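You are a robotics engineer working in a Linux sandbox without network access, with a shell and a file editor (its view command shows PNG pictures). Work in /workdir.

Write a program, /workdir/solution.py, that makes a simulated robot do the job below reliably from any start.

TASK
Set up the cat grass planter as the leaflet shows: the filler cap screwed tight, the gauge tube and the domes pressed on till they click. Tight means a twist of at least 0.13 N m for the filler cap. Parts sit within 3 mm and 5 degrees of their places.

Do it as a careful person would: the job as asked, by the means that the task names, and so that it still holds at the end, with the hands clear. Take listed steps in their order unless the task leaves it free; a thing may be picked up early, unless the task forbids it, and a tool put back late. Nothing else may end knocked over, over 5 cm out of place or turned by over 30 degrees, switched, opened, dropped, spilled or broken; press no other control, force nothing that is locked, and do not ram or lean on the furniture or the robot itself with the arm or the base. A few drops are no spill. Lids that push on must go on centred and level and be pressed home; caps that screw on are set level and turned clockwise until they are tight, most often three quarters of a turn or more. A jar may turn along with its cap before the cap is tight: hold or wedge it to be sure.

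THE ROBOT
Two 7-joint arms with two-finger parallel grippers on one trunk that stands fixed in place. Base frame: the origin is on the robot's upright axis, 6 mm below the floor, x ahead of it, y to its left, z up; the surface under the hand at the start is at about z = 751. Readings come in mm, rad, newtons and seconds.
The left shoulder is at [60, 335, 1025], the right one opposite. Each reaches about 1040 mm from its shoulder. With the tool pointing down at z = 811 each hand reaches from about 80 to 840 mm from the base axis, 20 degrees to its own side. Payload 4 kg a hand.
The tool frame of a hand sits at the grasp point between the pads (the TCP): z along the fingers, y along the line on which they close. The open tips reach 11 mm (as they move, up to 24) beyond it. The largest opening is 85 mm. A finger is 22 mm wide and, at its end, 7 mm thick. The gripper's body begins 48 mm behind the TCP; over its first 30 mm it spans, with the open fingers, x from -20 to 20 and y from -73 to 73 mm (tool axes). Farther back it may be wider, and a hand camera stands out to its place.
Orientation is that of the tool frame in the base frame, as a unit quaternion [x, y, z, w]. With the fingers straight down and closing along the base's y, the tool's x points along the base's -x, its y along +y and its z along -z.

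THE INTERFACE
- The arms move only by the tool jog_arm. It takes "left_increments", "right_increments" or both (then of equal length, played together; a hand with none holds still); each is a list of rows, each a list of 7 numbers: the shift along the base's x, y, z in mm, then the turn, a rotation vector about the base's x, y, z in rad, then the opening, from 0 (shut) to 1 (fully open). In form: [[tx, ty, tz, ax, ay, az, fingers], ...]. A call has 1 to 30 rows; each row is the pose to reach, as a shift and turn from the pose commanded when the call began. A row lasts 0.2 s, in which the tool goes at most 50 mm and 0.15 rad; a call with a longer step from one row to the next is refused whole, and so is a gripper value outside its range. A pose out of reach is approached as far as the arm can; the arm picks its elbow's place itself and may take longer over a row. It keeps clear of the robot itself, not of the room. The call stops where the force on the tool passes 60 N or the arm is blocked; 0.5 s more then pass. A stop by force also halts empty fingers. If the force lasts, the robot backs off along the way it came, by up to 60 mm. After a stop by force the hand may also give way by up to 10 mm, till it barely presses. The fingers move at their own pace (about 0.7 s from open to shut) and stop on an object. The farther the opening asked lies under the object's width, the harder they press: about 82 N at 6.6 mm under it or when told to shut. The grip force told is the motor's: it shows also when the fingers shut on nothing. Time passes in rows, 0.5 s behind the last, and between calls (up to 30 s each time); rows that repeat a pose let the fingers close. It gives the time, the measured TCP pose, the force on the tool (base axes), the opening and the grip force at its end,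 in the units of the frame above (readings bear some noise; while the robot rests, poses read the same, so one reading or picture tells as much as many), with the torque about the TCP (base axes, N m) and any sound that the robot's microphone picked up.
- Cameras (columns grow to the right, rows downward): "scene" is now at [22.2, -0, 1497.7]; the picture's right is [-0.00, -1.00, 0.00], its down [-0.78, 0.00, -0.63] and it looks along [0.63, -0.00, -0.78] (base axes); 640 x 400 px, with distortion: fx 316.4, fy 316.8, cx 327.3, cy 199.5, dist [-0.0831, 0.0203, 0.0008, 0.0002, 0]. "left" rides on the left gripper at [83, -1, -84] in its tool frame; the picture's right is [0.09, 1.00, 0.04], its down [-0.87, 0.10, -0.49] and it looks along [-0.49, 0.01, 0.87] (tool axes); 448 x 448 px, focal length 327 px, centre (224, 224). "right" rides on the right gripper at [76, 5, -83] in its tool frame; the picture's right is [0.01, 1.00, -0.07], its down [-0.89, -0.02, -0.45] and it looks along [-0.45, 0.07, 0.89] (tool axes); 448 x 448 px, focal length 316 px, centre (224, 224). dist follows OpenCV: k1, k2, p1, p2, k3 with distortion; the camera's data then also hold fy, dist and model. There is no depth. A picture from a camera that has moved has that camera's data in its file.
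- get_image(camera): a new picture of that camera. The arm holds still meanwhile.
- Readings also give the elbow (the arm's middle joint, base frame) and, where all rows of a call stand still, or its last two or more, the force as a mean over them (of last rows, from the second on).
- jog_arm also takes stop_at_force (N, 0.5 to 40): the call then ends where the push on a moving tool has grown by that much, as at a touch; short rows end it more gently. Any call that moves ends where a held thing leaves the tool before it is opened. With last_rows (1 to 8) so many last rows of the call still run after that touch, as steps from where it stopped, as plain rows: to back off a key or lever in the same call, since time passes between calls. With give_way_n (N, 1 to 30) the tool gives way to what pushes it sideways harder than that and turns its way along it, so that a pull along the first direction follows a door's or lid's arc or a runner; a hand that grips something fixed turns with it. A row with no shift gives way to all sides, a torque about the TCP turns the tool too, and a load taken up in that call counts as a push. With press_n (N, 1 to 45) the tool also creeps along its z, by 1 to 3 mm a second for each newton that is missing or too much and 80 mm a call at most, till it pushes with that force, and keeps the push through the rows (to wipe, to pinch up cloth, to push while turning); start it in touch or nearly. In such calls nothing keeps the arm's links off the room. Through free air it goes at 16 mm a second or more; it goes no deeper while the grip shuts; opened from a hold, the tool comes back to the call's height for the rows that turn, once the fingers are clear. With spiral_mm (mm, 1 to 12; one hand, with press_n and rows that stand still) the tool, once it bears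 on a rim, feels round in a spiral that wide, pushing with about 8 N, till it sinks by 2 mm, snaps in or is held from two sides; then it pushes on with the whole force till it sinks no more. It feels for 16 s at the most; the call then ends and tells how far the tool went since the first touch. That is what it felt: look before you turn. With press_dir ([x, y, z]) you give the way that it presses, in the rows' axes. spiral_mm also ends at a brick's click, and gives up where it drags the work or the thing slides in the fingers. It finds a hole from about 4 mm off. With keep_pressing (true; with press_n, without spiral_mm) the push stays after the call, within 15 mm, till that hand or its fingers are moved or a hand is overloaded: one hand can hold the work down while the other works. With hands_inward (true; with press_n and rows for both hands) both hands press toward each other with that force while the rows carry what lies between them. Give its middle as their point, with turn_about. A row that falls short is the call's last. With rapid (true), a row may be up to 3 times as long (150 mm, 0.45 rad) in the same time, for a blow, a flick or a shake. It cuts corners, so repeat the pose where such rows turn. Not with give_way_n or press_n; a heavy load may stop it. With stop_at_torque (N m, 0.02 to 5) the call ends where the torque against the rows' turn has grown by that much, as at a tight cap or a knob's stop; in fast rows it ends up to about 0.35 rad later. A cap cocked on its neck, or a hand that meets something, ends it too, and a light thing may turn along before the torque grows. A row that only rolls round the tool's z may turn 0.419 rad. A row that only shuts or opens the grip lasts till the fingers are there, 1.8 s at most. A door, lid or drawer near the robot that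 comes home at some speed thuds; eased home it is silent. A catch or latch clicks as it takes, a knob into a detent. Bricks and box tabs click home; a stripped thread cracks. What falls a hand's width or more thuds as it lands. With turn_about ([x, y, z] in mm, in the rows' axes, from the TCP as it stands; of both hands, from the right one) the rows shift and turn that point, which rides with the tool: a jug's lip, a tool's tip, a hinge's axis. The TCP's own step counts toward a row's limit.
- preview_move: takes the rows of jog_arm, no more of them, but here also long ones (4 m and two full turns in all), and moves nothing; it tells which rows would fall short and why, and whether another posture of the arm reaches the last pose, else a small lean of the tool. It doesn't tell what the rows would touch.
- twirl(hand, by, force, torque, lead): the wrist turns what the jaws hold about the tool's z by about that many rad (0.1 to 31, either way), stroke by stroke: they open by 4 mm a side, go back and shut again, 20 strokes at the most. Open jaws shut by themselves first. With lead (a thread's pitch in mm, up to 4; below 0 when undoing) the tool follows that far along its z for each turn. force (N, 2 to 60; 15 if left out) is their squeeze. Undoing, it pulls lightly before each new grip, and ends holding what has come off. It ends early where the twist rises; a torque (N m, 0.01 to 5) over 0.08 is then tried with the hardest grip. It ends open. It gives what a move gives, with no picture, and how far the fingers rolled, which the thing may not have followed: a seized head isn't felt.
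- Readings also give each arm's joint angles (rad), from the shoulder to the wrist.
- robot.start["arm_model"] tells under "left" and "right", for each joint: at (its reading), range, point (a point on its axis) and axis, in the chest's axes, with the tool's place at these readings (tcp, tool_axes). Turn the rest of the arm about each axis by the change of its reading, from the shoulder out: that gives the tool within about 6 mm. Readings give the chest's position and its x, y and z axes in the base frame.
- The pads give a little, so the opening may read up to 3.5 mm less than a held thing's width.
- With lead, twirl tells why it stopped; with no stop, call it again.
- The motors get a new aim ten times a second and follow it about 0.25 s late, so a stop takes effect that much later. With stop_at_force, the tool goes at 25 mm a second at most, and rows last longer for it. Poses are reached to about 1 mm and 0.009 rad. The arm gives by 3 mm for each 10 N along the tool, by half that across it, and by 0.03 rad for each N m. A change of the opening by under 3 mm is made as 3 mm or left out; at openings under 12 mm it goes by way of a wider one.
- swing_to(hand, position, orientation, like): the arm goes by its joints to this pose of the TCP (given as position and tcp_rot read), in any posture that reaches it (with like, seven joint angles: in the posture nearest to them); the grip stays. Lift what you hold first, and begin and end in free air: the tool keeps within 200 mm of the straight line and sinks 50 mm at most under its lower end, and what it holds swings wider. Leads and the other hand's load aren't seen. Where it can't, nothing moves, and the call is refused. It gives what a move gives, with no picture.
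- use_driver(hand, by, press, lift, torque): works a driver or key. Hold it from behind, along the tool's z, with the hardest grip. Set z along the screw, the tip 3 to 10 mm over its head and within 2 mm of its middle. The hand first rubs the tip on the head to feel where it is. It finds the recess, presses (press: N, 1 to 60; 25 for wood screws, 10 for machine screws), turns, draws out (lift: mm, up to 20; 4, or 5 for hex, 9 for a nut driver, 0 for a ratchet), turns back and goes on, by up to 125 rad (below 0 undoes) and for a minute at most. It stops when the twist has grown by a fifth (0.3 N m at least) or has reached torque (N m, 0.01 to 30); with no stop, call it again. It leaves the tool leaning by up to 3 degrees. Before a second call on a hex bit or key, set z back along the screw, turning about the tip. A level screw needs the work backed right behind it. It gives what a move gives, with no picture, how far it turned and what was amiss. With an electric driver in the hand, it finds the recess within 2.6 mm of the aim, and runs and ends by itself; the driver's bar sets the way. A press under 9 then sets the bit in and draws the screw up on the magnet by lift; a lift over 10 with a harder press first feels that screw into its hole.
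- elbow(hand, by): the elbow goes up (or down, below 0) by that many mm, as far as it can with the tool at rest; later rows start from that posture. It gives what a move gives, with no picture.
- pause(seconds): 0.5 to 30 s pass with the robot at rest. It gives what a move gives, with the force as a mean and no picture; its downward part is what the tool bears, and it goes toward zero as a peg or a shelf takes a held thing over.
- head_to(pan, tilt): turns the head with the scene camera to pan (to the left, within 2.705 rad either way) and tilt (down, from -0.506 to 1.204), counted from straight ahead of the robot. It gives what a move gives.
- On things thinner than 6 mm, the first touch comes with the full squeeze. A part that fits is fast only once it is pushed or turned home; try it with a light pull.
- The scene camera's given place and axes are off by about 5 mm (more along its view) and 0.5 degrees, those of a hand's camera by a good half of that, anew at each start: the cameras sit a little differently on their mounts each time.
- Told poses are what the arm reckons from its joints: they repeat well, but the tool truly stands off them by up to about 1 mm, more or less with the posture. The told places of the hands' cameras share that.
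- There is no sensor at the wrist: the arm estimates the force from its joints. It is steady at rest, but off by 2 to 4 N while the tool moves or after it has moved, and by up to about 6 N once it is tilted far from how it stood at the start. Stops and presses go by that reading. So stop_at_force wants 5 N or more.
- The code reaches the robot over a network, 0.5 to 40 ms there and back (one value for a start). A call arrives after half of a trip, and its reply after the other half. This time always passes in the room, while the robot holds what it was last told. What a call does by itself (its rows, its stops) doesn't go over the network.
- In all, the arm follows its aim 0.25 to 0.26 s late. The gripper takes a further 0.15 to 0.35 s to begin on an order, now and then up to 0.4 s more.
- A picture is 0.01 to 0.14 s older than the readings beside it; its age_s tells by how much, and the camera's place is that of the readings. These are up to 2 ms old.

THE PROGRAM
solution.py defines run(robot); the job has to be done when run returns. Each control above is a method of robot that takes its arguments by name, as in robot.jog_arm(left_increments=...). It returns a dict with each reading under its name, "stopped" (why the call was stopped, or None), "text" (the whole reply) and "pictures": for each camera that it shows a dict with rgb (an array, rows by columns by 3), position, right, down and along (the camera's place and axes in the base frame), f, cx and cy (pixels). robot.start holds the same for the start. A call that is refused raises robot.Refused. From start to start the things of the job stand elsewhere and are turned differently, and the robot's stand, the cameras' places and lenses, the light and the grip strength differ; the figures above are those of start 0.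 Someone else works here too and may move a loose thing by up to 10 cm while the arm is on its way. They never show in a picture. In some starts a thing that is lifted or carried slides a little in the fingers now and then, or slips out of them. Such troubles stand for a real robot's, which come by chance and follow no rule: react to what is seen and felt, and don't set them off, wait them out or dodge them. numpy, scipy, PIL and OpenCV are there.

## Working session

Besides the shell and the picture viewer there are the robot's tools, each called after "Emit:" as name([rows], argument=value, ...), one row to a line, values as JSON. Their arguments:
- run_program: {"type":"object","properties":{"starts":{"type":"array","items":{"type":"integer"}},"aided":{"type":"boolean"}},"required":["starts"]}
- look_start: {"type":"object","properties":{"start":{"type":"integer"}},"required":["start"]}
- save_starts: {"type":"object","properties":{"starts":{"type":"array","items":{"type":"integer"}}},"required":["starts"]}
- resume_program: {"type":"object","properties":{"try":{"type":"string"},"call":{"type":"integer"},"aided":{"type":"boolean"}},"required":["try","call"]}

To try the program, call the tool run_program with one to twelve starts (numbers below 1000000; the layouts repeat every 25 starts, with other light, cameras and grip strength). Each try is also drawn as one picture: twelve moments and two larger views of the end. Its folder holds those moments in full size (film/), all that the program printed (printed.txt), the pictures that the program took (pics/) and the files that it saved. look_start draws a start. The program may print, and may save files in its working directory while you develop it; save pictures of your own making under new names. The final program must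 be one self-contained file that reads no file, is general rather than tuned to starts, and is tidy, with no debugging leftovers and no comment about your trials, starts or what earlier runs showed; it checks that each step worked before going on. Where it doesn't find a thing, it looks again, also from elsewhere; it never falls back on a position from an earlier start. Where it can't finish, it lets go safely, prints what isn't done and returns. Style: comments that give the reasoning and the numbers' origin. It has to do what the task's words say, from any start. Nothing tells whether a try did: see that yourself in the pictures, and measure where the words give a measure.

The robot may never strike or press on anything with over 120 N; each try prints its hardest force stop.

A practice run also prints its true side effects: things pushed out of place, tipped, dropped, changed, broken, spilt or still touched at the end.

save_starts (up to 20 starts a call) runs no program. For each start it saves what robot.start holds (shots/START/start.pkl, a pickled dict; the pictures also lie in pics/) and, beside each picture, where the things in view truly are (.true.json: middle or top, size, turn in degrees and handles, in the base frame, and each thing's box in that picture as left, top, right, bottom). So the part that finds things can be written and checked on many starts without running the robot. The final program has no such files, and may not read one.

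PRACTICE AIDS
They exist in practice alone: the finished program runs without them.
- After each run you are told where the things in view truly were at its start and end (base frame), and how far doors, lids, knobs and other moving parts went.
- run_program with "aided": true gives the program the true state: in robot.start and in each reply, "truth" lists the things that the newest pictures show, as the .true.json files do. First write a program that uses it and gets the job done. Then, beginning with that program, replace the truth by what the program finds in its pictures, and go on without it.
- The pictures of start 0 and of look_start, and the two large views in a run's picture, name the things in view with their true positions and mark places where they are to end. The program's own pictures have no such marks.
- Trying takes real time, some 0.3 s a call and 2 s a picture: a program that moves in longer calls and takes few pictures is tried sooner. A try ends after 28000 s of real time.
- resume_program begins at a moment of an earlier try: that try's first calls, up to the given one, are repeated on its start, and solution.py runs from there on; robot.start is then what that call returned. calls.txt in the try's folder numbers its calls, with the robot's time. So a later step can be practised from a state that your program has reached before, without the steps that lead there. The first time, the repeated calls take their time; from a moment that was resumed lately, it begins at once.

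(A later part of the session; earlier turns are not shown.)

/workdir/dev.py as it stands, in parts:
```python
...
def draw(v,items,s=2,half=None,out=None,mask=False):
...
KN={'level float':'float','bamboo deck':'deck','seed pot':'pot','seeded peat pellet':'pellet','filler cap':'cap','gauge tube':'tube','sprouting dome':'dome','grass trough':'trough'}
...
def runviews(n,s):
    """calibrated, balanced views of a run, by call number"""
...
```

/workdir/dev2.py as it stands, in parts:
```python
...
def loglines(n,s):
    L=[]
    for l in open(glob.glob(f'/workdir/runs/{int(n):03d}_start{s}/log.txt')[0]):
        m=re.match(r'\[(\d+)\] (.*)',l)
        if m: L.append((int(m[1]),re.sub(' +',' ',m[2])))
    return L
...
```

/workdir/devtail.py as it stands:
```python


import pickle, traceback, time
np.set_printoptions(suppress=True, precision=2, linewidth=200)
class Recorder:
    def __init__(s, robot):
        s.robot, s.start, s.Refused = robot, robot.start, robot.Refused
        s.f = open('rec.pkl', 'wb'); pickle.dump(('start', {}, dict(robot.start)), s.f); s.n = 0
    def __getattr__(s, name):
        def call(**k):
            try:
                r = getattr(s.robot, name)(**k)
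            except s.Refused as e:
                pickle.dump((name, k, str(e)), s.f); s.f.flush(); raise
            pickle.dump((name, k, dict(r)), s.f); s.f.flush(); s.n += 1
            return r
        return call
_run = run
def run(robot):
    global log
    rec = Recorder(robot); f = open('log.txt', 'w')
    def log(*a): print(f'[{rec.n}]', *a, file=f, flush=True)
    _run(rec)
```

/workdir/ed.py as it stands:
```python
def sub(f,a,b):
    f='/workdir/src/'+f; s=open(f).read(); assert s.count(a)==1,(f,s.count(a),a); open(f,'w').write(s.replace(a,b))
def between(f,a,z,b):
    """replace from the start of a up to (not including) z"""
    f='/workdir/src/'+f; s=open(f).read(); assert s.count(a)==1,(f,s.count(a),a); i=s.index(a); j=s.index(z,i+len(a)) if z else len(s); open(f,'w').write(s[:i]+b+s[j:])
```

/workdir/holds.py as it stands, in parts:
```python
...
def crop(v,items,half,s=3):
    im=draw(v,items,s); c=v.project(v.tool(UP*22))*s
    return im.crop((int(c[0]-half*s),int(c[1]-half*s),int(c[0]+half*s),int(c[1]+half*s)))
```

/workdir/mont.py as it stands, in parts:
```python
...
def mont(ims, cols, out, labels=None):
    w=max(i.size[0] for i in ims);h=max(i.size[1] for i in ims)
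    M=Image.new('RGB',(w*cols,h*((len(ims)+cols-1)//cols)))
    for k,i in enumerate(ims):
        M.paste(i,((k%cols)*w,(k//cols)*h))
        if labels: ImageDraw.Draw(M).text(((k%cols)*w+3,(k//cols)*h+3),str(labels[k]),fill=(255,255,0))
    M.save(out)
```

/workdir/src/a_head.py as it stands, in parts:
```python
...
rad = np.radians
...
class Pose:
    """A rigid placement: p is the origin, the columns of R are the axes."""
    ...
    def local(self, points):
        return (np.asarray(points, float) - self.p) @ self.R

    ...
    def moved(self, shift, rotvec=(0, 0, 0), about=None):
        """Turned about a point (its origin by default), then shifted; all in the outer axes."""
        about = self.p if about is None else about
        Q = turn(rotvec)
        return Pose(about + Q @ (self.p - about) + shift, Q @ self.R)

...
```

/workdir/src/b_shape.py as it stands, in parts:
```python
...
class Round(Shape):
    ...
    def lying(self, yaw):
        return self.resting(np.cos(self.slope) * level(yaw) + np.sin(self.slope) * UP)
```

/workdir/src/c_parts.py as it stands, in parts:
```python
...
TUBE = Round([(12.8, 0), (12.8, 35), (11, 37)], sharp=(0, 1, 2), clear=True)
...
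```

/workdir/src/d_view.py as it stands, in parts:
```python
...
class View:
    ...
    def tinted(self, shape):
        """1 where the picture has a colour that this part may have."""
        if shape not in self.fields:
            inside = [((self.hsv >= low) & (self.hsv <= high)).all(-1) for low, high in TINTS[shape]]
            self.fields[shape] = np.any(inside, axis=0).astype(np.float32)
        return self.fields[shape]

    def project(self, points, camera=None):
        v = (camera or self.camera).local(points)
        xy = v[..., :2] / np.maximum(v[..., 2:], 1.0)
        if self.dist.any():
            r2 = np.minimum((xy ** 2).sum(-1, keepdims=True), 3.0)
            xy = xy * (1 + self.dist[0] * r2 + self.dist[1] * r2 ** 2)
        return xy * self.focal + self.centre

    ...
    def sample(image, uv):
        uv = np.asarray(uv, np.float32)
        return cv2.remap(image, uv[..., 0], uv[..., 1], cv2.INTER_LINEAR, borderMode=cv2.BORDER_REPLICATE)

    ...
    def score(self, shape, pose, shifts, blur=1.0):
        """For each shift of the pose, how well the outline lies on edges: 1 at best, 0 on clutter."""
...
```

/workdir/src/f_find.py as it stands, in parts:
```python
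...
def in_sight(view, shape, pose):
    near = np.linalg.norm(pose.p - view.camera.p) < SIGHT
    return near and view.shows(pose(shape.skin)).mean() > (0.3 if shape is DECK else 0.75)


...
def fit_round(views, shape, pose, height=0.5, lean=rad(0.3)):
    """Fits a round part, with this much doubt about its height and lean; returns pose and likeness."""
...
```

Emit:
run_program(starts=[200,204,205,211,214,217,220,223], aided=true)

```text
start 200: the program ran to its end; ended at 933 s after 437 calls; force stops 0; side effects: none; picture: runs/023_start200/film.png
truly, at the start (base frame, mm): level float middle [497.0, 163.0, 799.0], turned 62.0 degrees; bamboo deck middle [534.0, 10.0, 774.0], turned -88.0 degrees; seed pot middle [521.0, 217.0, 789.0], turned 97.0 degrees; seeded peat pellet middle [677.0, -172.0, 793.0], turned -107.0 degrees; seed pot middle [678.0, 333.0, 789.0], turned -117.0 degrees; seeded peat pellet middle [658.0, -295.0, 793.0], turned -20.0 degrees; seed pot middle [533.0, 302.0, 789.0], turned -82.0 degrees; seeded peat pellet middle [539.0, -324.0, 793.0], turned -22.0 degrees; filler cap middle [575.0, 328.0, 768.0], turned -110.0 degrees; gauge tube middle [665.0, -227.0, 772.0], turned 173.0 degrees; sprouting dome middle [711.0, 409.0, 777.0], turned 106.0 degrees; sprouting dome middle [529.0, 426.0, 777.0], turned -38.0 degrees; sprouting dome middle [646.0, -362.0, 777.0], turned 150.0 degrees; grass trough middle [660.0, 32.0, 790.0], turned -92.0 degrees; planter work board middle [660.0, 32.0, 761.0], turned -92.0 degrees
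truly, at the end (base frame, mm): level float middle [656.0, -82.0, 807.0], turned 45.0 degrees; bamboo deck middle [662.0, 33.0, 829.0], turned -92.0 degrees; seed pot middle [665.0, 96.0, 823.0], turned 81.0 degrees; seeded peat pellet middle [664.0, 96.0, 831.0], turned -47.0 degrees; seed pot middle [662.0, 34.0, 823.0], turned -163.0 degrees; seeded peat pellet middle [661.0, 34.0, 831.0], turned 54.0 degrees; seed pot middle [660.0, -29.0, 823.0], turned -57.0 degrees; seeded peat pellet middle [661.0, -29.0, 831.0], turned -39.0 degrees; filler cap middle [667.0, 150.0, 842.0], turned -152.0 degrees; gauge tube middle [657.0, -81.0, 852.0], turned -54.0 degrees; sprouting dome middle [665.0, 96.0, 864.0], turned 90.0 degrees; sprouting dome middle [660.0, -29.0, 864.0], turned -93.0 degrees; sprouting dome middle [662.0, 34.0, 864.0], turned 165.0 degrees; tea towel middle [431.0, 818.0, 889.0], its own corners [[269.0, 937.0, 887.0], [270.0, 933.0, 888.0], [277.0, 934.0, 890.0], [282.0, 934.0, 892.0]], 27% lying open
deck: it slipped out of the fingers
deck: it slipped out of the fingers
gauge tube: it found no way there; nothing moved
dome on the orange pot: it slipped out of the fingers
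The planter is set up.

start 204: the program ran to its end; ended at 1324 s after 834 calls; force stops 0; side effects: none; picture: runs/023_start204/film.png
truly, at the start (base frame, mm): level float middle [610.0, 7.0, 803.0], turned -35.0 degrees; bamboo deck middle [545.0, 130.0, 778.0], turned 90.0 degrees; seed pot middle [661.0, 469.0, 792.0], turned -140.0 degrees; seeded peat pellet middle [734.0, -108.0, 796.0], turned 39.0 degrees; seed pot middle [754.0, 472.0, 792.0], turned -70.0 degrees; seeded peat pellet middle [723.0, -173.0, 796.0], turned 88.0 degrees; seed pot middle [710.0, 539.0, 792.0], turned 161.0 degrees; seeded peat pellet middle [625.0, -256.0, 796.0], turned 119.0 degrees; filler cap middle [584.0, 373.0, 772.0], turned -139.0 degrees; gauge tube middle [627.0, -171.0, 776.0], turned -159.0 degrees; sprouting dome middle [582.0, 425.0, 780.0], turned 110.0 degrees; sprouting dome middle [577.0, 531.0, 780.0], turned -68.0 degrees; sprouting dome middle [559.0, -226.0, 780.0], turned -59.0 degrees; grass trough middle [700.0, 144.0, 794.0], turned -92.0 degrees; planter work board middle [700.0, 144.0, 765.0], turned -92.0 degrees
truly, at the end (base frame, mm): bamboo deck middle [701.0, 145.0, 833.0], turned -93.0 degrees; seed pot middle [661.0, 469.0, 792.0], turned -140.0 degrees; seeded peat pellet middle [734.0, -108.0, 796.0], turned 39.0 degrees; seed pot middle [754.0, 472.0, 792.0], turned -70.0 degrees; seeded peat pellet middle [723.0, -173.0, 796.0], turned 88.0 degrees; seed pot middle [710.0, 539.0, 792.0], turned 161.0 degrees; seeded peat pellet middle [625.0, -256.0, 796.0], turned 119.0 degrees; filler cap middle [707.0, 262.0, 846.0], turned 146.0 degrees; gauge tube middle [581.0, 155.0, 776.0], turned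 89.0 degrees; sprouting dome middle [582.0, 425.0, 780.0], turned 110.0 degrees; sprouting dome middle [577.0, 532.0, 780.0], turned -68.0 degrees; sprouting dome middle [559.0, -226.0, 780.0], turned -59.0 degrees
gauge tube: it doesn't sit in its seat
gauge tube: it is nowhere to be seen
gauge tube: it is nowhere to be seen
gauge tube: it is nowhere to be seen
gauge tube: it is nowhere to be seen
gauge tube: it is nowhere to be seen
Not done: gauge tube, yellow pot, green pot, orange pot, pellet in the yellow pot, pellet in the green pot, pellet in the orange pot, dome on the yellow pot, dome on the green pot, dome on the orange pot

start 205: the program ran to its end; ended at 745 s after 359 calls; force stops 0; side effects: none; picture: runs/023_start205/film.png
truly, at the start (base frame, mm): level float middle [573.0, -47.0, 796.0], turned -79.0 degrees; bamboo deck middle [607.0, 168.0, 771.0], turned 94.0 degrees; seed pot middle [702.0, 499.0, 785.0], turned -136.0 degrees; seeded peat pellet middle [722.0, -41.0, 789.0], turned 165.0 degrees; seed pot middle [744.0, 444.0, 785.0], turned -63.0 degrees; seeded peat pellet middle [732.0, -180.0, 789.0], turned -50.0 degrees; seed pot middle [585.0, 376.0, 785.0], turned -135.0 degrees; seeded peat pellet middle [710.0, -129.0, 789.0], turned -128.0 degrees; filler cap middle [564.0, 428.0, 765.0], turned 43.0 degrees; gauge tube middle [572.0, -228.0, 769.0], turned 102.0 degrees; sprouting dome middle [618.0, 537.0, 773.0], turned -43.0 degrees; sprouting dome middle [534.0, 515.0, 773.0], turned -108.0 degrees; sprouting dome middle [619.0, -162.0, 773.0], turned 82.0 degrees; grass trough middle [716.0, 166.0, 787.0], turned -87.0 degrees; planter work board middle [716.0, 166.0, 758.0], turned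 -87.0 degrees
truly, at the end (base frame, mm): level float middle [724.0, 51.0, 804.0], turned -109.0 degrees; bamboo deck middle [719.0, 165.0, 826.0], turned -87.0 degrees; seed pot middle [716.0, 226.0, 819.0], turned 178.0 degrees; seeded peat pellet middle [716.0, 226.0, 827.0], turned 163.0 degrees; seed pot middle [719.0, 164.0, 819.0], turned -123.0 degrees; seeded peat pellet middle [723.0, 102.0, 827.0], turned 41.0 degrees; seed pot middle [722.0, 103.0, 819.0], turned -121.0 degrees; seeded peat pellet middle [719.0, 164.0, 827.0], turned -38.0 degrees; filler cap middle [713.0, 281.0, 839.0], turned 119.0 degrees; gauge tube middle [725.0, 51.0, 849.0], turned 109.0 degrees; sprouting dome middle [716.0, 226.0, 861.0], turned -43.0 degrees; sprouting dome middle [722.0, 103.0, 861.0], turned -93.0 degrees; sprouting dome middle [719.0, 164.0, 861.0], turned 38.0 degrees
The planter is set up.

start 211: the program ran to its end; ended at 763 s after 365 calls; force stops 0; side effects: none; picture: runs/023_start211/film.png
truly, at the start (base frame, mm): level float middle [699.0, -172.0, 796.0], turned 125.0 degrees; bamboo deck middle [623.0, 44.0, 771.0], turned 88.0 degrees; seed pot middle [700.0, 239.0, 785.0], turned 175.0 degrees; seeded peat pellet middle [734.0, -188.0, 789.0], turned -142.0 degrees; seed pot middle [817.0, 250.0, 785.0], turned 33.0 degrees; seeded peat pellet middle [695.0, -296.0, 789.0], turned 95.0 degrees; seed pot middle [692.0, 319.0, 785.0], turned 3.0 degrees; seeded peat pellet middle [630.0, -377.0, 789.0], turned -46.0 degrees; filler cap middle [744.0, 384.0, 765.0], turned -102.0 degrees; gauge tube middle [549.0, -374.0, 769.0], turned 152.0 degrees; sprouting dome middle [626.0, 295.0, 773.0], turned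 -145.0 degrees; sprouting dome middle [677.0, 413.0, 773.0], turned -100.0 degrees; sprouting dome middle [583.0, -224.0, 773.0], turned -146.0 degrees; grass trough middle [744.0, 10.0, 787.0], turned -98.0 degrees; planter work board middle [744.0, 10.0, 758.0], turned -98.0 degrees
truly, at the end (base frame, mm): level float middle [728.0, -103.0, 804.0], turned 140.0 degrees; bamboo deck middle [745.0, 11.0, 826.0], turned -98.0 degrees; seed pot middle [753.0, 72.0, 819.0], turned 175.0 degrees; seeded peat pellet middle [753.0, 72.0, 827.0], turned -157.0 degrees; seed pot middle [744.0, 11.0, 819.0], turned -57.0 degrees; seeded peat pellet middle [745.0, 11.0, 827.0], turned 140.0 degrees; seed pot middle [736.0, -50.0, 819.0], turned -1.0 degrees; seeded peat pellet middle [736.0, -51.0, 827.0], turned 59.0 degrees; filler cap middle [761.0, 127.0, 839.0], turned -163.0 degrees; gauge tube middle [728.0, -102.0, 848.0], turned 122.0 degrees; sprouting dome middle [736.0, -50.0, 860.0], turned 95.0 degrees; sprouting dome middle [753.0, 72.0, 860.0], turned -71.0 degrees; sprouting dome middle [744.0, 11.0, 860.0], turned 154.0 degrees
The planter is set up.

start 214: the program ran to its end; ended at 702 s after 338 calls; force stops 0; side effects: none; picture: runs/023_start214/film.png
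truly, at the start (base frame, mm): level float middle [700.0, -147.0, 786.0], turned 50.0 degrees; bamboo deck middle [577.0, 140.0, 761.0], turned -99.0 degrees; seed pot middle [742.0, 455.0, 775.0], turned -119.0 degrees; seeded peat pellet middle [725.0, -81.0, 779.0], turned -2.0 degrees; seed pot middle [790.0, 366.0, 775.0], turned -155.0 degrees; seeded peat pellet middle [626.0, -156.0, 779.0], turned -3.0 degrees; seed pot middle [712.0, 342.0, 775.0], turned 150.0 degrees; seeded peat pellet middle [737.0, -286.0, 779.0], turned -48.0 degrees; filler cap middle [605.0, 476.0, 755.0], turned 86.0 degrees; gauge tube middle [574.0, -152.0, 759.0], turned -71.0 degrees; sprouting dome middle [556.0, 390.0, 760.0], turned -111.0 degrees; sprouting dome middle [756.0, 519.0, 763.0], turned -74.0 degrees; sprouting dome middle [584.0, -231.0, 763.0], turned -85.0 degrees; grass trough middle [735.0, 111.0, 777.0], turned -91.0 degrees; planter work board middle [735.0, 111.0, 748.0], turned -91.0 degrees
truly, at the end (base frame, mm): level float middle [733.0, -4.0, 794.0], turned 88.0 degrees; bamboo deck middle [737.0, 110.0, 816.0], turned -91.0 degrees; seed pot middle [739.0, 171.0, 809.0], turned -179.0 degrees; seeded peat pellet middle [736.0, 110.0, 817.0], turned -18.0 degrees; seed pot middle [736.0, 110.0, 809.0], turned 144.0 degrees; seeded peat pellet middle [740.0, 171.0, 817.0], turned 33.0 degrees; seed pot middle [736.0, 47.0, 809.0], turned 59.0 degrees; seeded peat pellet middle [737.0, 46.0, 817.0], turned 57.0 degrees; filler cap middle [739.0, 227.0, 829.0], turned 116.0 degrees; gauge tube middle [735.0, -4.0, 838.0], turned -161.0 degrees; sprouting dome middle [736.0, 47.0, 850.0], turned 69.0 degrees; sprouting dome middle [736.0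, 110.0, 850.0], turned -179.0 degrees; sprouting dome middle [739.0, 171.0, 850.0], turned -55.0 degrees
The planter is set up.

start 217: the program ran to its end; ended at 849 s after 401 calls; force stops 0; side effects: none; picture: runs/023_start217/film.png
truly, at the start (base frame, mm): level float middle [582.0, -74.0, 790.0], turned -47.0 degrees; bamboo deck middle [617.0, 100.0, 765.0], turned 99.0 degrees; seed pot middle [722.0, 503.0, 780.0], turned 160.0 degrees; seeded peat pellet middle [580.0, -115.0, 784.0], turned 50.0 degrees; seed pot middle [685.0, 315.0, 780.0], turned 178.0 degrees; seeded peat pellet middle [711.0, -200.0, 784.0], turned 74.0 degrees; seed pot middle [736.0, 442.0, 780.0], turned 105.0 degrees; seeded peat pellet middle [673.0, -264.0, 784.0], turned -112.0 degrees; filler cap middle [741.0, 348.0, 759.0], turned 4.0 degrees; gauge tube middle [768.0, -221.0, 763.0], turned -52.0 degrees; sprouting dome middle [612.0, 411.0, 768.0], turned 115.0 degrees; sprouting dome middle [604.0, 329.0, 768.0], turned 135.0 degrees; sprouting dome middle [612.0, -315.0, 764.0], turned 140.0 degrees
truly, at the end (base frame, mm): level float middle [744.0, -1.0, 798.0], turned -1.0 degrees; bamboo deck middle [747.0, 113.0, 820.0], turned -91.0 degrees; seed pot middle [749.0, 175.0, 814.0], turned 146.0 degrees; seeded peat pellet middle [748.0, 174.0, 822.0], turned 50.0 degrees; seed pot middle [748.0, 113.0, 814.0], turned 88.0 degrees; seeded peat pellet middle [746.0, 51.0, 822.0], turned 76.0 degrees; seed pot middle [747.0, 51.0, 814.0], turned 15.0 degrees; seeded peat pellet middle [748.0, 113.0, 822.0], turned -36.0 degrees; filler cap middle [748.0, 230.0, 833.0], turned -28.0 degrees; gauge tube middle [745.0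, -1.0, 843.0], turned -167.0 degrees; sprouting dome middle [749.0, 175.0, 855.0], turned 145.0 degrees; sprouting dome middle [748.0, 113.0, 855.0], turned 153.0 degrees; sprouting dome middle [747.0, 51.0, 855.0], turned -20.0 degrees
The planter is set up.

start 220: the program ran to its end; ended at 922 s after 433 calls; force stops 0; side effects: none; picture: runs/023_start220/film.png
truly, at the start (base frame, mm): level float middle [719.0, -304.0, 788.0], turned -69.0 degrees; bamboo deck middle [576.0, -124.0, 763.0], turned 90.0 degrees; seed pot middle [722.0, 112.0, 778.0], turned -128.0 degrees; seeded peat pellet middle [717.0, -381.0, 782.0], turned -162.0 degrees; seed pot middle [701.0, 269.0, 778.0], turned 25.0 degrees; seeded peat pellet middle [606.0, -488.0, 782.0], turned 25.0 degrees; seed pot middle [791.0, 211.0, 778.0], turned 149.0 degrees; seeded peat pellet middle [533.0, -518.0, 774.0], turned 60.0 degrees; filler cap middle [553.0, 101.0, 755.0], turned -78.0 degrees; gauge tube middle [680.0, -509.0, 761.0], turned 76.0 degrees; sprouting dome middle [573.0, 165.0, 766.0], turned -84.0 degrees; sprouting dome middle [594.0, 317.0, 763.0], turned -61.0 degrees; sprouting dome middle [526.0, -434.0, 766.0], turned -78.0 degrees; grass trough middle [706.0, -114.0, 779.0], turned -97.0 degrees; planter work board middle [706.0, -114.0, 750.0], turned -97.0 degrees
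truly, at the end (base frame, mm): bamboo deck middle [708.0, -114.0, 818.0], turned -97.0 degrees; seed pot middle [717.0, -52.0, 812.0], turned -128.0 degrees; seeded peat pellet middle [717.0, -52.0, 820.0], turned -162.0 degrees; seed pot middle [708.0, -115.0, 812.0], turned -82.0 degrees; seeded peat pellet middle [708.0, -114.0, 820.0], turned 82.0 degrees; seed pot middle [701.0, -175.0, 812.0], turned 42.0 degrees; seeded peat pellet middle [701.0, -175.0, 820.0], turned 164.0 degrees; filler cap middle [723.0, 2.0, 831.0], turned -8.0 degrees; gauge tube middle [694.0, -227.0, 841.0], turned -134.0 degrees; sprouting dome middle [717.0, -52.0, 853.0], turned -70.0 degrees; sprouting dome middle [701.0, -175.0, 853.0], turned 54.0 degrees; sprouting dome middle [708.0, -115.0, 853.0], turned 42.0 degrees; tea towel middle [549.0, 689.0, 878.0], its own corners [[398.0, 823.0, 876.0], [400.0, 818.0, 877.0], [406.0, 819.0, 879.0], [411.0, 818.0, 881.0]], 27% lying open; ironing board middle [450.0, 700.0, 434.0], turned -7.0 degrees
orange pot: it slipped out of the fingers
pellet in the orange pot: it slipped out of the fingers
The planter is set up.

start 223: the program ran to its end; ended at 764 s after 357 calls; force stops 0; side effects: none; picture: runs/023_start223/film.png
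truly, at the start (base frame, mm): level float middle [506.0, -102.0, 790.0], turned -38.0 degrees; bamboo deck middle [540.0, 66.0, 765.0], turned 93.0 degrees; seed pot middle [597.0, 315.0, 779.0], turned -123.0 degrees; seeded peat pellet middle [664.0, -182.0, 783.0], turned -98.0 degrees; seed pot middle [694.0, 425.0, 779.0], turned 68.0 degrees; seeded peat pellet middle [660.0, -255.0, 783.0], turned 170.0 degrees; seed pot middle [704.0, 329.0, 779.0], turned -87.0 degrees; seeded peat pellet middle [549.0, -208.0, 783.0], turned -115.0 degrees; filler cap middle [530.0, 431.0, 759.0], turned 98.0 degrees; gauge tube middle [660.0, -304.0, 763.0], turned -49.0 degrees; sprouting dome middle [521.0, 323.0, 767.0], turned -90.0 degrees; sprouting dome middle [657.0, 498.0, 765.0], turned 3.0 degrees; sprouting dome middle [584.0, -310.0, 767.0], turned -58.0 degrees; grass trough middle [661.0, 75.0, 781.0], turned -92.0 degrees; planter work board middle [661.0, 75.0, 752.0], turned -92.0 degrees
truly, at the end (base frame, mm): bamboo deck middle [662.0, 76.0, 820.0], turned -92.0 degrees; seed pot middle [665.0, 138.0, 813.0], turned -168.0 degrees; seeded peat pellet middle [663.0, 75.0, 821.0], turned -38.0 degrees; seed pot middle [663.0, 76.0, 813.0], turned 7.0 degrees; seeded peat pellet middle [661.0, 14.0, 821.0], turned -160.0 degrees; seed pot middle [661.0, 14.0, 813.0], turned -135.0 degrees; seeded peat pellet middle [664.0, 137.0, 821.0], turned -55.0 degrees; filler cap middle [665.0, 193.0, 833.0], turned -22.0 degrees; gauge tube middle [659.0, -38.0, 843.0], turned -111.0 degrees; sprouting dome middle [663.0, 76.0, 855.0], turned -60.0 degrees; sprouting dome middle [661.0, 14.0, 855.0], turned -56.0 degrees; sprouting dome middle [665.0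, 138.0, 855.0], turned 77.0 degrees
The planter is set up.
```

```bash
cd /workdir
mkdir -p bak && cp -r src bak/src_023 && grep -v -E " hold | base |twist" runs/023_start204/log.txt | awk '/== gauge/{f=1} f' | head -30 | sed 's/  */ /g' | cut -c1-170; grep -h glance runs/023*/log.txt | awk '{a[$3]=a[$3] " " $NF} END{for(k in a) print k, a[k]}'; grep -h " gone " runs/023*/log.txt | sed 's/  */ /g'; python3 ins.py 23 | cut -c1-300
```

```text
[109] == gauge tube
[115] examine [0.62 0.57 0.55 0.59 0.57 0.51]
[115] examined tube [ 627.69 -170.52 775.52] lean 90 to -158 q 0.62
[117] plan right tube 9.8 False [112. 15.] 53.0 [90. 15.] at [ 627.34 -170.29 775.4 ] lean 90 to -158
[120] glance tube [-0.49 -0.05 -0.02] q 0.66
[122] grip [-0.43 -0.03 0.55] 37.2 23.7
[125] set down [ 0.51 -0.38 -0.48] lean 90
[133] examine [0.33 0.39 0.41 0.29 0.41 0.4 ]
[133] examined tube [582.18 149.67 772.6 ] lean 97 to 178 q 0.34
[187] felt left 10 [ 0.52 0.15 -11.89]
[187] TROUBLE gauge tube it doesn't sit in its seat
[190] found tube [708. 312. 776.] lean 90 q 0.64 hue 0
[194] examine [0. 0. 0. 0. 0. 0.]
[194] examined tube [707.06 311.99 775.63] lean 90 to 103 q 0.00
[281] TROUBLE gauge tube it is nowhere to be seen
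[419] TROUBLE gauge tube it is nowhere to be seen
[557] TROUBLE gauge tube it is nowhere to be seen
[695] TROUBLE gauge tube it is nowhere to be seen
[833] TROUBLE gauge tube it is nowhere to be seen
cap  0.88 0.94 0.73 0.93 0.85 0.81 0.87 0.84 0.94
pellet  0.83 0.88 0.87 0.88 0.92 0.97 0.95 0.95 0.85 0.87 0.86 0.91 0.85 0.84 0.87 0.91 0.80 0.80 0.87 0.90 0.86 0.85
pot  0.93 0.69 0.90 0.85 0.74 0.92 0.93 0.83 0.93 0.86 0.75 0.86 0.86 0.81 0.86 0.87 0.86 0.82 0.94 0.80 0.75 0.80
tube  0.68 0.39 0.73 0.74 0.66 0.70 0.72 0.61 0.74 0.90 0.77 0.65 0.73 0.64 0.66 0.44 0.72 0.82 0.66 0.66 0.65 0.55
deck  0.97 0.86 0.20 0.90 0.93 0.94 0.07 0.93 0.87 0.92 0.97 0.08 0.96 0.92
dome  0.63 0.73 0.76 0.54 0.00 0.60 0.70 0.65 0.64 0.67 0.63 0.69 0.70 0.65 0.61 0.61 0.65 0.85 0.77 0.59 0.62 0.90 0.67 0.65 0.59 0.73 0.71
float  0.80 0.82 0.74 0.72 0.75 0.69 0.84 0.83
[217] gone tube [542.61 37.24 768.09] [-0.35 -0.82 -0.01] q 0.30
[172] gone dome [534.44 514.61 773.68] [ 1.66 -0.25 -0.06] q 0.30
[191] gone dome [535.21 515.64 776.08] [2.11 1.73 0. ] q 0.27
[144] gone pot [789.89 365.9 775.44] [1.4 2.01 0.04] q 0.48
[179] gone pot [736.3 441.32 780.52] [-2.28 1.44 0.02] q 0.27
[179] gone pot [685.8 314.4 779.79] [-0.48 3.97 0.11] q 0.49
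200 z-1.3 z0.9 flo:-0.3/0 dec:-0.4/-0 cap:-0.3/1 tub@201:18.1/14t166 tub@257:0.8/19 pot@276:0.7/45 pot@292:-1.9/46 pot@306:-0.7/47 pel@323:-3.5/64t2 pel@337:-4.0/65t2 pel@351:-0.3/61 dom@367:-0.6/23 dom@388:0.2/22 dom@425:0.3/24
204 z-0.2 z-0.1 flo:-0.4/0 dec:-1.1/-0 cap:-0.7/0
205 z0.6 z0.0 flo:-0.0/0 dec:-0.3/-0 cap:-0.1/0 tub@160:14.9/12t179 tub:-0.5/0 pot:-0.1/-1 pot:-0.5/-1 pot:0.5/-1 pel:-0.3/-1 pel:-0.4/0 pel:-0.5/-1 dom:-0.2/0 dom:-0.5/0 dom:0.3/0
211 z-0.5 z-0.2 flo:-0.5/0 dec:-1.6/-0 cap:-0.4/0 tub@194:5.0/5 tub:-0.3/0 pot:0.5/-1 pot:0.4/-1 pot:0.7/-1 pel:-0.3/-1 pel:0.1/-1 pel:-0.2/-1 dom:-0.6/0 dom:-0.1/0 dom:-0.7/0
214 z0.0 z0.4 flo:-0.1/0 dec:-1.3/-0 cap:-0.4/0 tub@154:4.3/4 pot:-0.4/-1 pot:-0.9/-1 pot:-0.2/-1 pel@221:2.7/-1 pel:-0.6/0t2 pel:-0.4/-1 dom:-0.6/0t2 dom:-0.7/0 dom:-0.9/0
217 z0.2 z1.5 flo:-0.4/0 dec:-1.7/-0 cap:-0.4/0 tub@165:13.5/13t179 tub:0.0/0 pot@225:2.5/0 pot:-1.8/0 pot:0.0/0 pel:-1.0/0 pel:-0.6/0 pel:-0.7/0 dom:-1.2/0 dom:-1.7/0 dom:-0.8/0
220 z0.1 z-0.1 flo:-0.1/0 dec:-0.5/-0 cap:0.0/0 tub:0.2/0t2 pot:-2.0/0 pot:0.1/0 pot:0.3/0 pel:-0.6/0 pel:-5.8/0t2 pel:-1.0/0 dom:-0.6/0 dom@381:3.1/4t3 dom:-0.3/0 dom@422:2.0/5
223 z0.0 z0.6 flo:-0.2/0 dec:-0.5/-0 cap:-0.0/0 tub:1.0/0 pot:-1.1/-1 pot:-0.8/-1 pot:-0.2/0 pel:-0.3/0 pel:-0.1/0 pel:-4.2/0t2 dom@287:2.6/3 dom@291:1.8/2 dom@312:1.8/2 dom:-0.0/0
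```

```bash
cd /workdir && python3 - <<'EOF'
from dev2 import *
V,T,C=runviews(23,204); ims=[];lab=[]
p=TUBE.lying(rad(179)).moved([581,155,T.p[2]])
for c in sorted(V):
    v=V[c]
    if 125<c<200 and in_sight(v,TUBE,p) and len(ims)<8:
        po,q=fit_round([v],TUBE,p); sk=po(TUBE.skin); uv=v.project(sk)[None]
        print(c,v.cam,f'{q:.2f} score {v.score(TUBE,po,np.zeros((1,3)))[0]:.2f} tint {v.sample(v.tinted(TUBE),uv).mean():.2f}',np.median(v.sample(v.hsv,uv)[0],0),po.p-p.p, (v.raw/v.rgb)[5,5]*100)
        ims.append(draw(v,[],s=1)); lab.append(c)
mont(ims,4,'pics/a.png',lab)
EOF
```

```text
131 left 0.65 score 0.65 tint 0.91 [198.42   0.3  109.17] [-0.87  0.23 -0.  ] [102.85  97.    83.74]
133 left 0.62 score 0.62 tint 1.00 [198.18   0.28 112.29] [ 0.66 -0.48 -0.03] [105.81 100.01  86.94]
135 left 0.60 score 0.60 tint 0.97 [198.53   0.29 107.54] [-0.85 -0.14 -0.03] [103.19  97.19  84.09]
137 left 0.65 score 0.65 tint 1.00 [198.5    0.3  109.08] [-0.24 -0.14 -0.03] [88.39 83.32 71.69]
139 left 0.59 score 0.59 tint 0.96 [198.     0.26 111.83] [-1.06 -0.52 -0.02] [106.3  100.57  87.43]
141 left 0.59 score 0.59 tint 0.96 [197.43   0.28 104.55] [-1.09  0.33 -0.02] [95.26 89.52 77.53]
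143 left 0.66 score 0.66 tint 0.89 [198.25   0.31 109.  ] [-1.3  -0.43 -0.02] [98.85 92.93 80.15]
147 left 0.75 score 0.75 tint 0.97 [195.33   0.3   95.21] [ 0.04  0.03 -0.03] [108.02 101.8   89.38]<stdin>:8: RuntimeWarning: invalid value encountered in divide
```

View /workdir/pics/a.png

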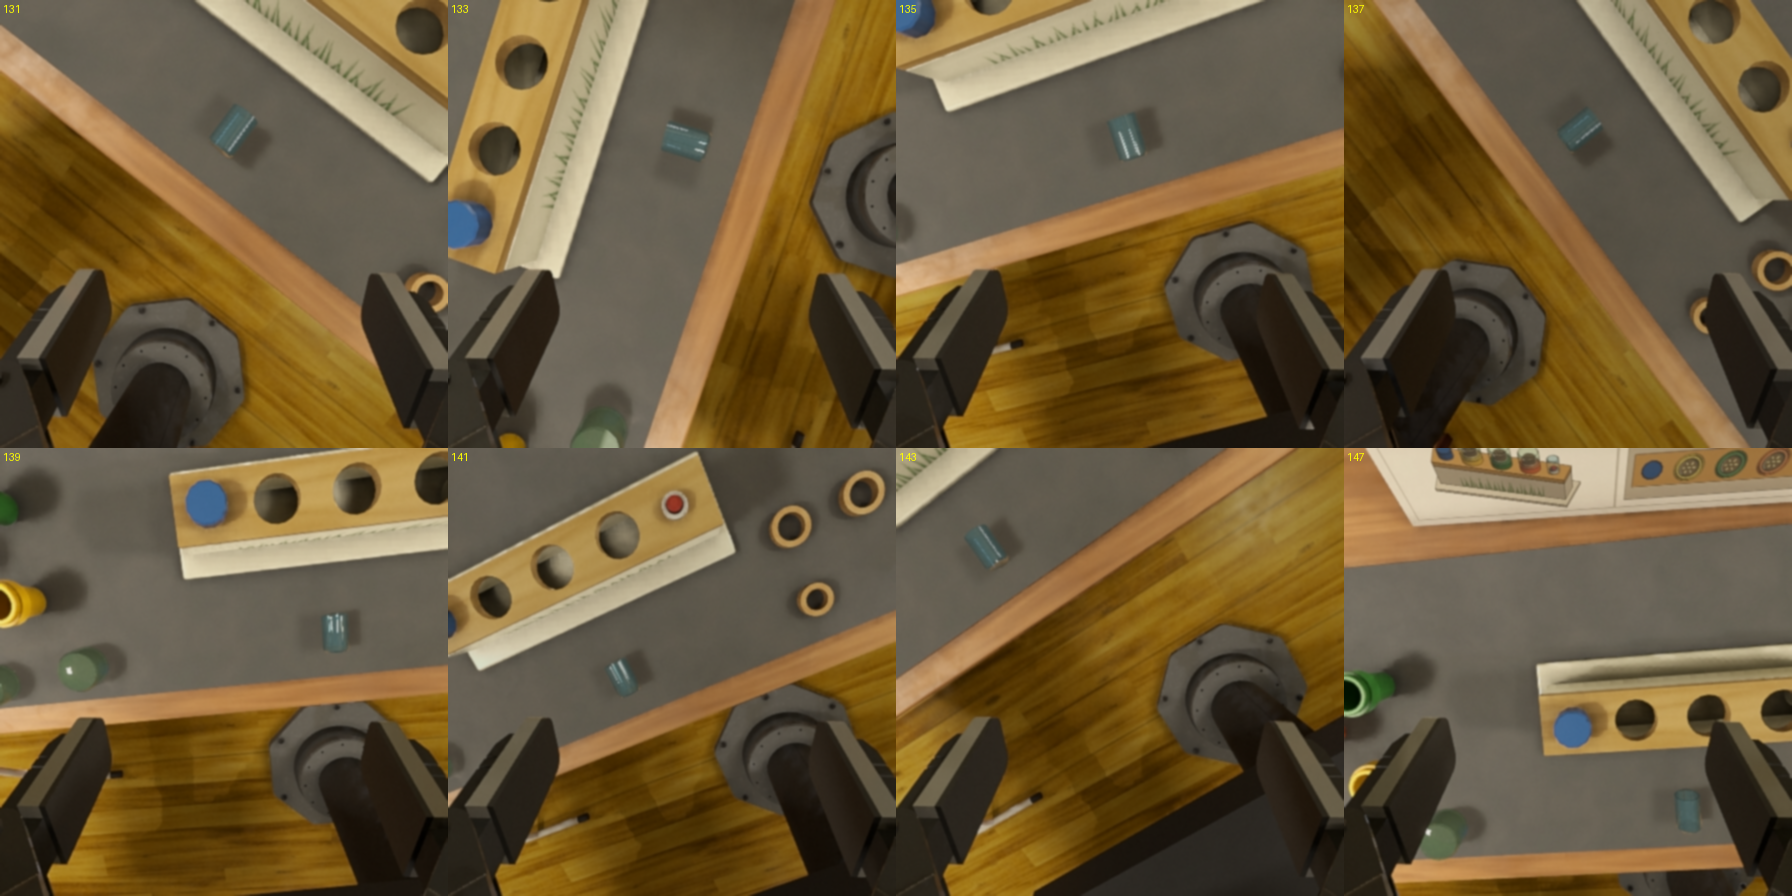

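```bash
cd /workdir && python3 - <<'EOF' 2>&1 | grep -v Warn
from dev2 import *
ims=[];lab=[];G={}
for s in 200,205,211,214,217,220,223:
    L=loglines(23,s); V=None
    for i,x in L:
        if x.startswith('glance') and float(x.split()[-1])>.3: G.setdefault(x.split()[1],[]).append(np.linalg.norm(np.array(re.findall(r'\[([^\]]*)\]',x)[0].split(),float)))
        if x.startswith('gone'):
            if V is None: V,T,C=runviews(23,s)
            v=V[i]; m=np.array(re.findall(r'\[([^\]]*)\]',x)[0].split(),float); im=draw(v,[],s=1); u=v.project(m); ImageDraw.Draw(im).ellipse([u[0]-3,u[1]-3,u[0]+3,u[1]+3],outline='red'); ims.append(im); lab.append(f'{s} {i} {x}'[:70])
    print(s,[x for i,x in L if 'TROUBLE' in x])
for k in G: print(k,np.sort(G[k])[-5:])
mont(ims,3,'pics/a.png',lab)
EOF
grep -v -E " hold | base |twist" runs/023_start200/log.txt | awk '/== deck/{f=1} /== yellow/{f=0} f' | sed 's/  */ /g' | cut -c1-150; python3 moved.py 23 2>&1 | cut -c1-150 | grep -v slide | head -40
```

```text
Traceback (most recent call last):
  File "<stdin>", line 9, in <module>
KeyError: 217
[46] == deck
[48] plan right deck 0.6 True [92. 15.] 70.0 [88. 15.] at [534.15 11.16 774.47] lean 0 to 0
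[51] glance deck [-0.25 -0.39 0.1 ] q 0.97
[53] grip [ 0.11 0.23 -0. ] 54.0 45.3
[54] reply: stopped in row 7 (right hand): the held thing left the tool; the commanded pose is now the measured one None
[54] TROUBLE deck it slipped out of the fingers
[60] found deck [568. 26. 774.] lean 0 q 0.97 hue 0
[64] examined deck [568.13 25.68 774.03] lean 0 to 0 q 0.93
[66] plan left deck 5.6 True [-90. 15.] 64.0 [-92. 15.] at [568.04 25.39 773.87] lean 0 to 0
[69] glance deck [ 0. -0.55 0.04] q 0.86
[71] grip [-0.23 0.52 -0. ] 54.0 45.4
[72] reply: stopped in row 7 (left hand): the held thing left the tool; the commanded pose is now the measured one None
[72] TROUBLE deck it slipped out of the fingers
[75] found deck [579. 33. 774.] lean 0 q 0.96 hue 0
[79] examined deck [579.56 33.12 774.36] lean 0 to 0 q 0.87
[81] plan left deck 9.0 True [-91. 0.] 64.0 [-92. 0.] at [579.77 32.9 773.93] lean 0 to 0
[84] glance deck [0.59 0.36 0.03] q 0.20
[87] found deck [532. -4. 774.] lean 0 q 0.97 hue 0
[92] examined deck [533.04 -3.61 774.16] lean 0 to 0 q 0.97
[96] plan left deck 0.6 True [-93. 15.] 70.0 [-92. 15.] at [532.8 -3.85 774.06] lean 0 to 0
[99] glance deck [-0.78 -0.79 0.04] q 0.90
[101] grip [0.49 0.17 0.41] 54.0 45.3
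[106] inserted [ 0.09 0.34 -0.44] [-0.3 -0.3 1.8]
[109] centre deck [ 0.02 -0.13 -0. ] q 0.84
[109] == filler cap
[111] plan left cap 0.6 True [30. 0.] 47.5 [-15. 0.] at [574.84 328.54 767.79] lean 0 to 28
[114] glance cap [ 0.27 -0.4 -0.1 ] q 0.88
[116] grip [ 0.36 -0.74 0.08] 31.4 29.4
[120] inserted [ 0.44 -0.03 -0.29] [-0.2 -0.4 0.5]
[122] screw left [ 0. 57.92 150. ]
[161] == gauge tube
[167] examine [0.71 0.69 0.66 0.7 0.71 0.7 ]
[167] examined tube [ 665.51 -225.86 771.54] lean 90 to 84 q 0.71
[169] plan right tube 6.0 False [-96. 7.] 41.7 [-0. 7.] at [ 665.45 -225.64 771.62] lean 90 to 84
[172] glance tube [0.18 1.34 0.04] q 0.68
[174] grip [-0.11 -0.23 0.43] 25.9 22.5
[178] set down [-1.15 -0.08 3.93] lean 90
[186] examine [0.44 0.46 0.42 0.53 0.41 0.43]
[186] examined tube [539.85 39.15 768.19] lean 69 to -180 q 0.46
[190] plan right tube 1.7 True [-179. -45.] 41.7 [60. 24.] at [539.58 39.26 768.12] lean 69 to -179
[193] glance tube [1.2 0.12 0.05] q 0.39
[195] grip [ 0.05 -0.32 0.1 ] 25.5 21.5
[201] inserted [ 1.3 0.76 18.1 ] [-1.3 -1. 0.3]
[205] set down [-0.64 -0.79 3.19] lean 111
[213] examine [0.54 0.54 0.53 0.5 0.51 0.51]
[213] examined tube [542.61 37.24 768.09] lean 111 to 2 q 0.54
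[214] TROUBLE gauge tube it found no way there; nothing moved
[217] gone tube [542.61 37.24 768.09] [-0.35 -0.82 -0.01] q 0.30
[217] found tube [542. 37. 772.] lean 90 q 0.74 hue 0
[223] examine [0.52 0.51 0.52 0.52 0.5 0.42]
[223] examined tube [541.58 38.12 771.48] lean 90 to 4 q 0.52
[227] plan right tube 6.5 False [4. 0.] 41.7 [180. 0.] at [541.67 37.47 771.32] lean 90 to 4
[230] glance tube [-0.29 -0.24 0.02] q 0.73
[232] grip [ 0.25 -0.43 0.47] 25.5 22.1
[236] set down [-0.2 0.53 -0.22] lean 90
[244] examine [0.54 0.54 0.54 0.58 0.54 0.52]
[244] examined tube [539.05 66.53 771.63] lean 90 to -179 q 0.54
[248] plan right tube 2.2 True [-179. -45.] 41.7 [75. 45.] at [539.09 67.26 771.69] lean 90 to -179
[251] glance tube [-0.06 0.67 0.39] q 0.74
[253] grip [ 0.1 -0.08 0.03] 25.5 24.3
[257] inserted [-0.02 0.4 0.82] [-1.5 -1.6 0.5]
[263] felt right 0 [ 0.59 0.38 -0.23]
[264] reply: None snap
[264] pressed 40 [-4.8 -3.3 41.2] snap
-- 200
53-54 LOST deck [534.  10. 774.] [569.  25. 774.] 0 0 hand r 94.0
71-72 LOST deck [569.  25. 774.] [580.  32. 774.] 0 0 hand l 118.0
82-83 moved deck [580.  32. 774.] [533.  -5. 774.] 0 0 hand l 92.0
406-407 LOST dome [529. 426. 777.] [651. 384. 777.] 0 0 hand l 36.0
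-- 204
125-126 LOST tube [580. 149. 776.] [581. 155. 776.] 90 90 hand r 29.0
-- 205
284-285 moved dome [ 619. -162.  773.] [648. -89. 773.] 0 0 hand l 89.0
-- 211
60-61 moved deck [624.  44. 771.] [641.  -6. 771.] 0 0 hand l 66.0
-- 214
-- 217
-- 220
42-43 moved deck [ 576. -124.  763.] [ 600. -142.  763.] 0 0 hand r 51.0
244-245 LOST pot [791. 211. 778.] [791. 185. 778.] 0 0 hand l 59.0
311-312 LOST pellet [ 533. -518.  774.] [ 699. -412.  782.] 0 0 hand r 75.0
-- 223
149-150 LOST tube [542.  78. 767.] [539.  77. 763.] 74 89 hand r 24.0
```

View /workdir/pics/a.png

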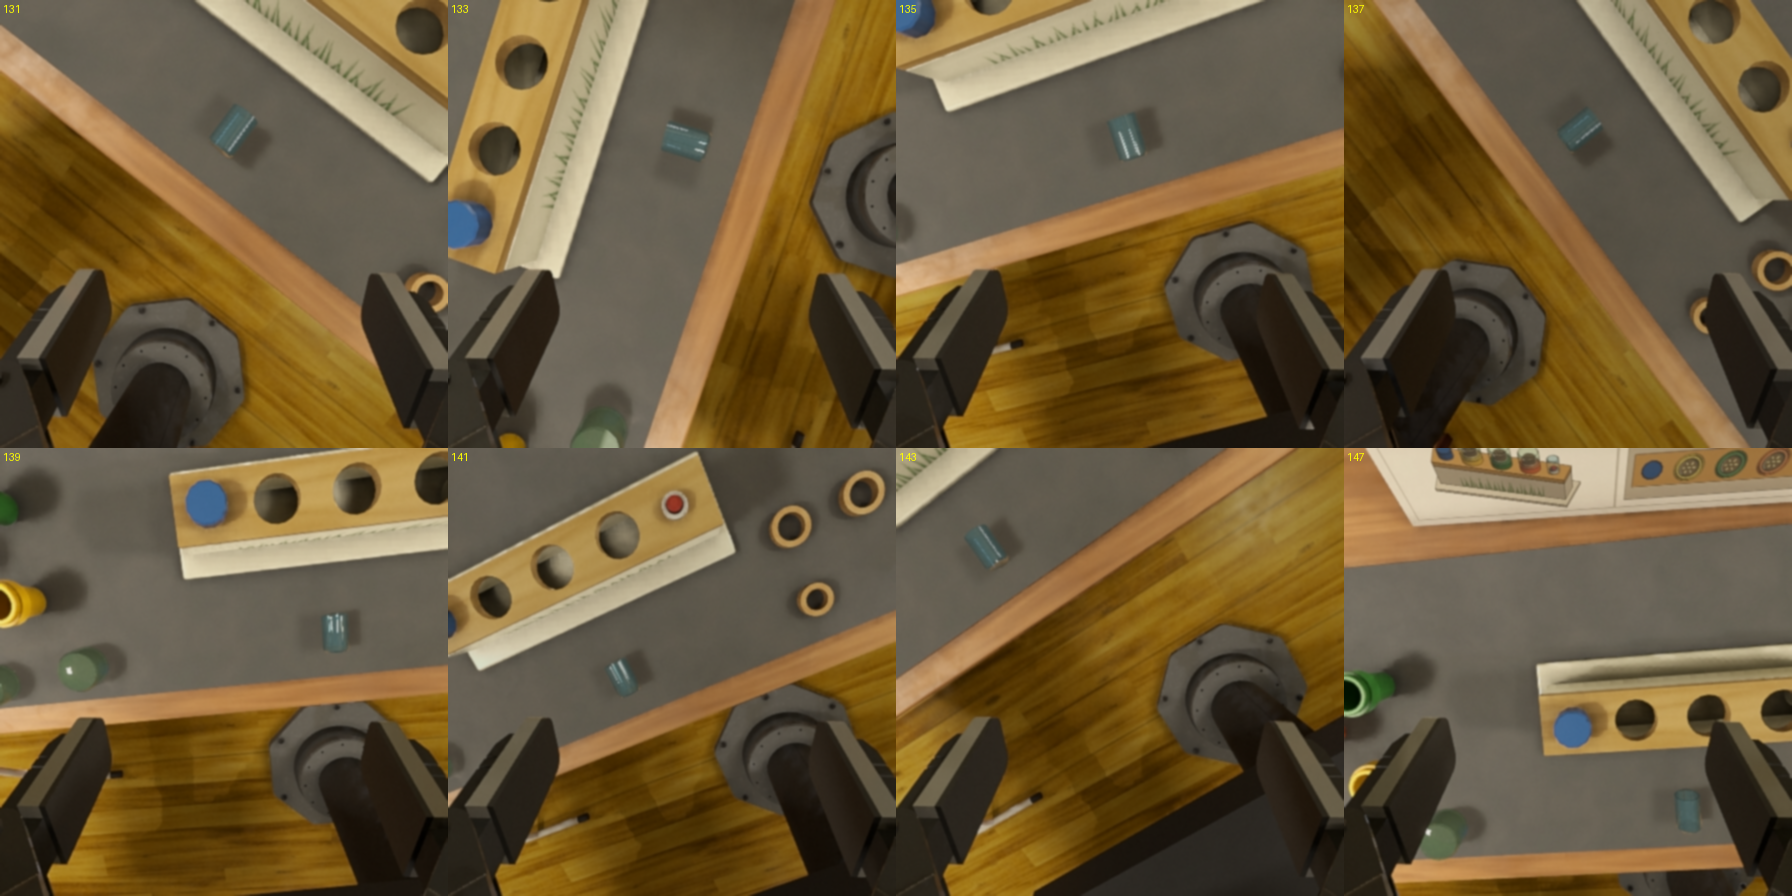

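```bash
cd /workdir && sed -i 's/s.f.flush(); raise/s.f.flush(); s.n += 1; raise/' devtail.py && cat > holds2.py <<'EOF'
# wide hold fits that won, with the truth: python3 holds2.py N [starts]
from dev2 import *
import sys
n=int(sys.argv[1]); ims=[];lab=[]
for d in sorted(glob.glob(f'runs/{n:03d}_start*')):
    s=d.split('start')[1]
    if sys.argv[2:] and s not in sys.argv[2:]: continue
    L=loglines(n,s); V=None
    for j,(i,x) in enumerate(L):
        if x.startswith('plan'): kind=x.split()[2]; h=x.split()[1]
        if x.startswith('grip'): g=i
        if x.startswith('hold') and L[j-1][1].startswith('hold') and L[j-1][0]==i and float(x.split()[-1])>float(L[j-1][1].split()[-1])+.17:
            if V is None: V,T,C=runviews(n,s)
            def loc(i):
                while C[i][0]=='get_image': i-=1
                r=C[i][2]; H=Pose(r[h+'_position'],Rotation.from_quat(r[h+'_tcp_rot']).as_matrix()); t=min([t for t in r['truth'] if KN.get(t['name'])==kind],key=lambda t:np.linalg.norm(H.p-t['centre'])); return H.local(t['centre']),t['tilt']
            try: a,b=loc(g),loc(i); tr=((b[0]-a[0]).round(1),a[1],b[1])
            except Exception: tr=()
            print(s,i,kind,L[j-1][1],'|',x,'| true',*tr)
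            if i in V: ims.append(draw(V[i],[],s=1).crop((74,110,374,410))); lab.append(f'{s} {i}')
mont(ims[:12],6,'pics/a.png',lab)
EOF
python3 holds2.py 23 205 211 214 217 220 223 2>&1 | grep -v Warn
```

```text
211 38 tube hold [-0.04 0.57] 0.1 q 0.38 | hold [ 0.26 -3.46] -1.3 q 0.88 | true [-0.2 -0.7  0.3] 90 89
211 294 pellet hold [-0.04 0.29] 0.1 q 0.60 | hold [-3.32 3.53] 1.5 q 0.79 | true [-0.2 -0.4 -0.2] 1 0
217 167 tube hold [-0.4 -0.57] -0.1 q 0.29 | hold [ 2.82 -4.3 ] 0.5 q 0.53 | true [ 1.  -0.1 -1.1] 90 89
217 187 tube hold [-0.1 -0.04] 0.0 q 0.36 | hold [ 1.85 -0.59] 16.0 q 0.87 | true [-1.   0.6  0. ] 90 16
217 374 dome hold [-0.07 -0.07] 0.0 q 0.23 | hold [-2.07 6.31] 2.9 q 0.44 | true [ 0.8 -1.2  0.1] 12 1
220 296 pellet hold [0.31 0.66] -0.3 q 0.29 | hold [-4.41 5.57] 1.8 q 0.69 | true [ 0.9  0.2 -0.2] 0 1
220 420 dome hold [ 0.04 -0.03] -0.0 q 0.21 | hold [-3.65 3.5 ] -6.8 q 0.40 | true [-3.  0. -2.] 0 1
223 126 tube hold [-0.45 0.19] -0.2 q 0.43 | hold [-0.45 0.61] -4.2 q 0.69 | true [-1.1  0.4 -0.4] 90 90
223 147 tube hold [-0.95 -0. ] -0.0 q 0.48 | hold [-2.79 1.73] -3.7 q 0.68 | true [0.2 0.1 0.4] 90 70
223 262 pellet hold [-0.34 0.2 ] -0.3 q 0.58 | hold [-4.13 3.99] 1.6 q 0.82 | true [ 0.4  0.3 -0.7] 0 1
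```

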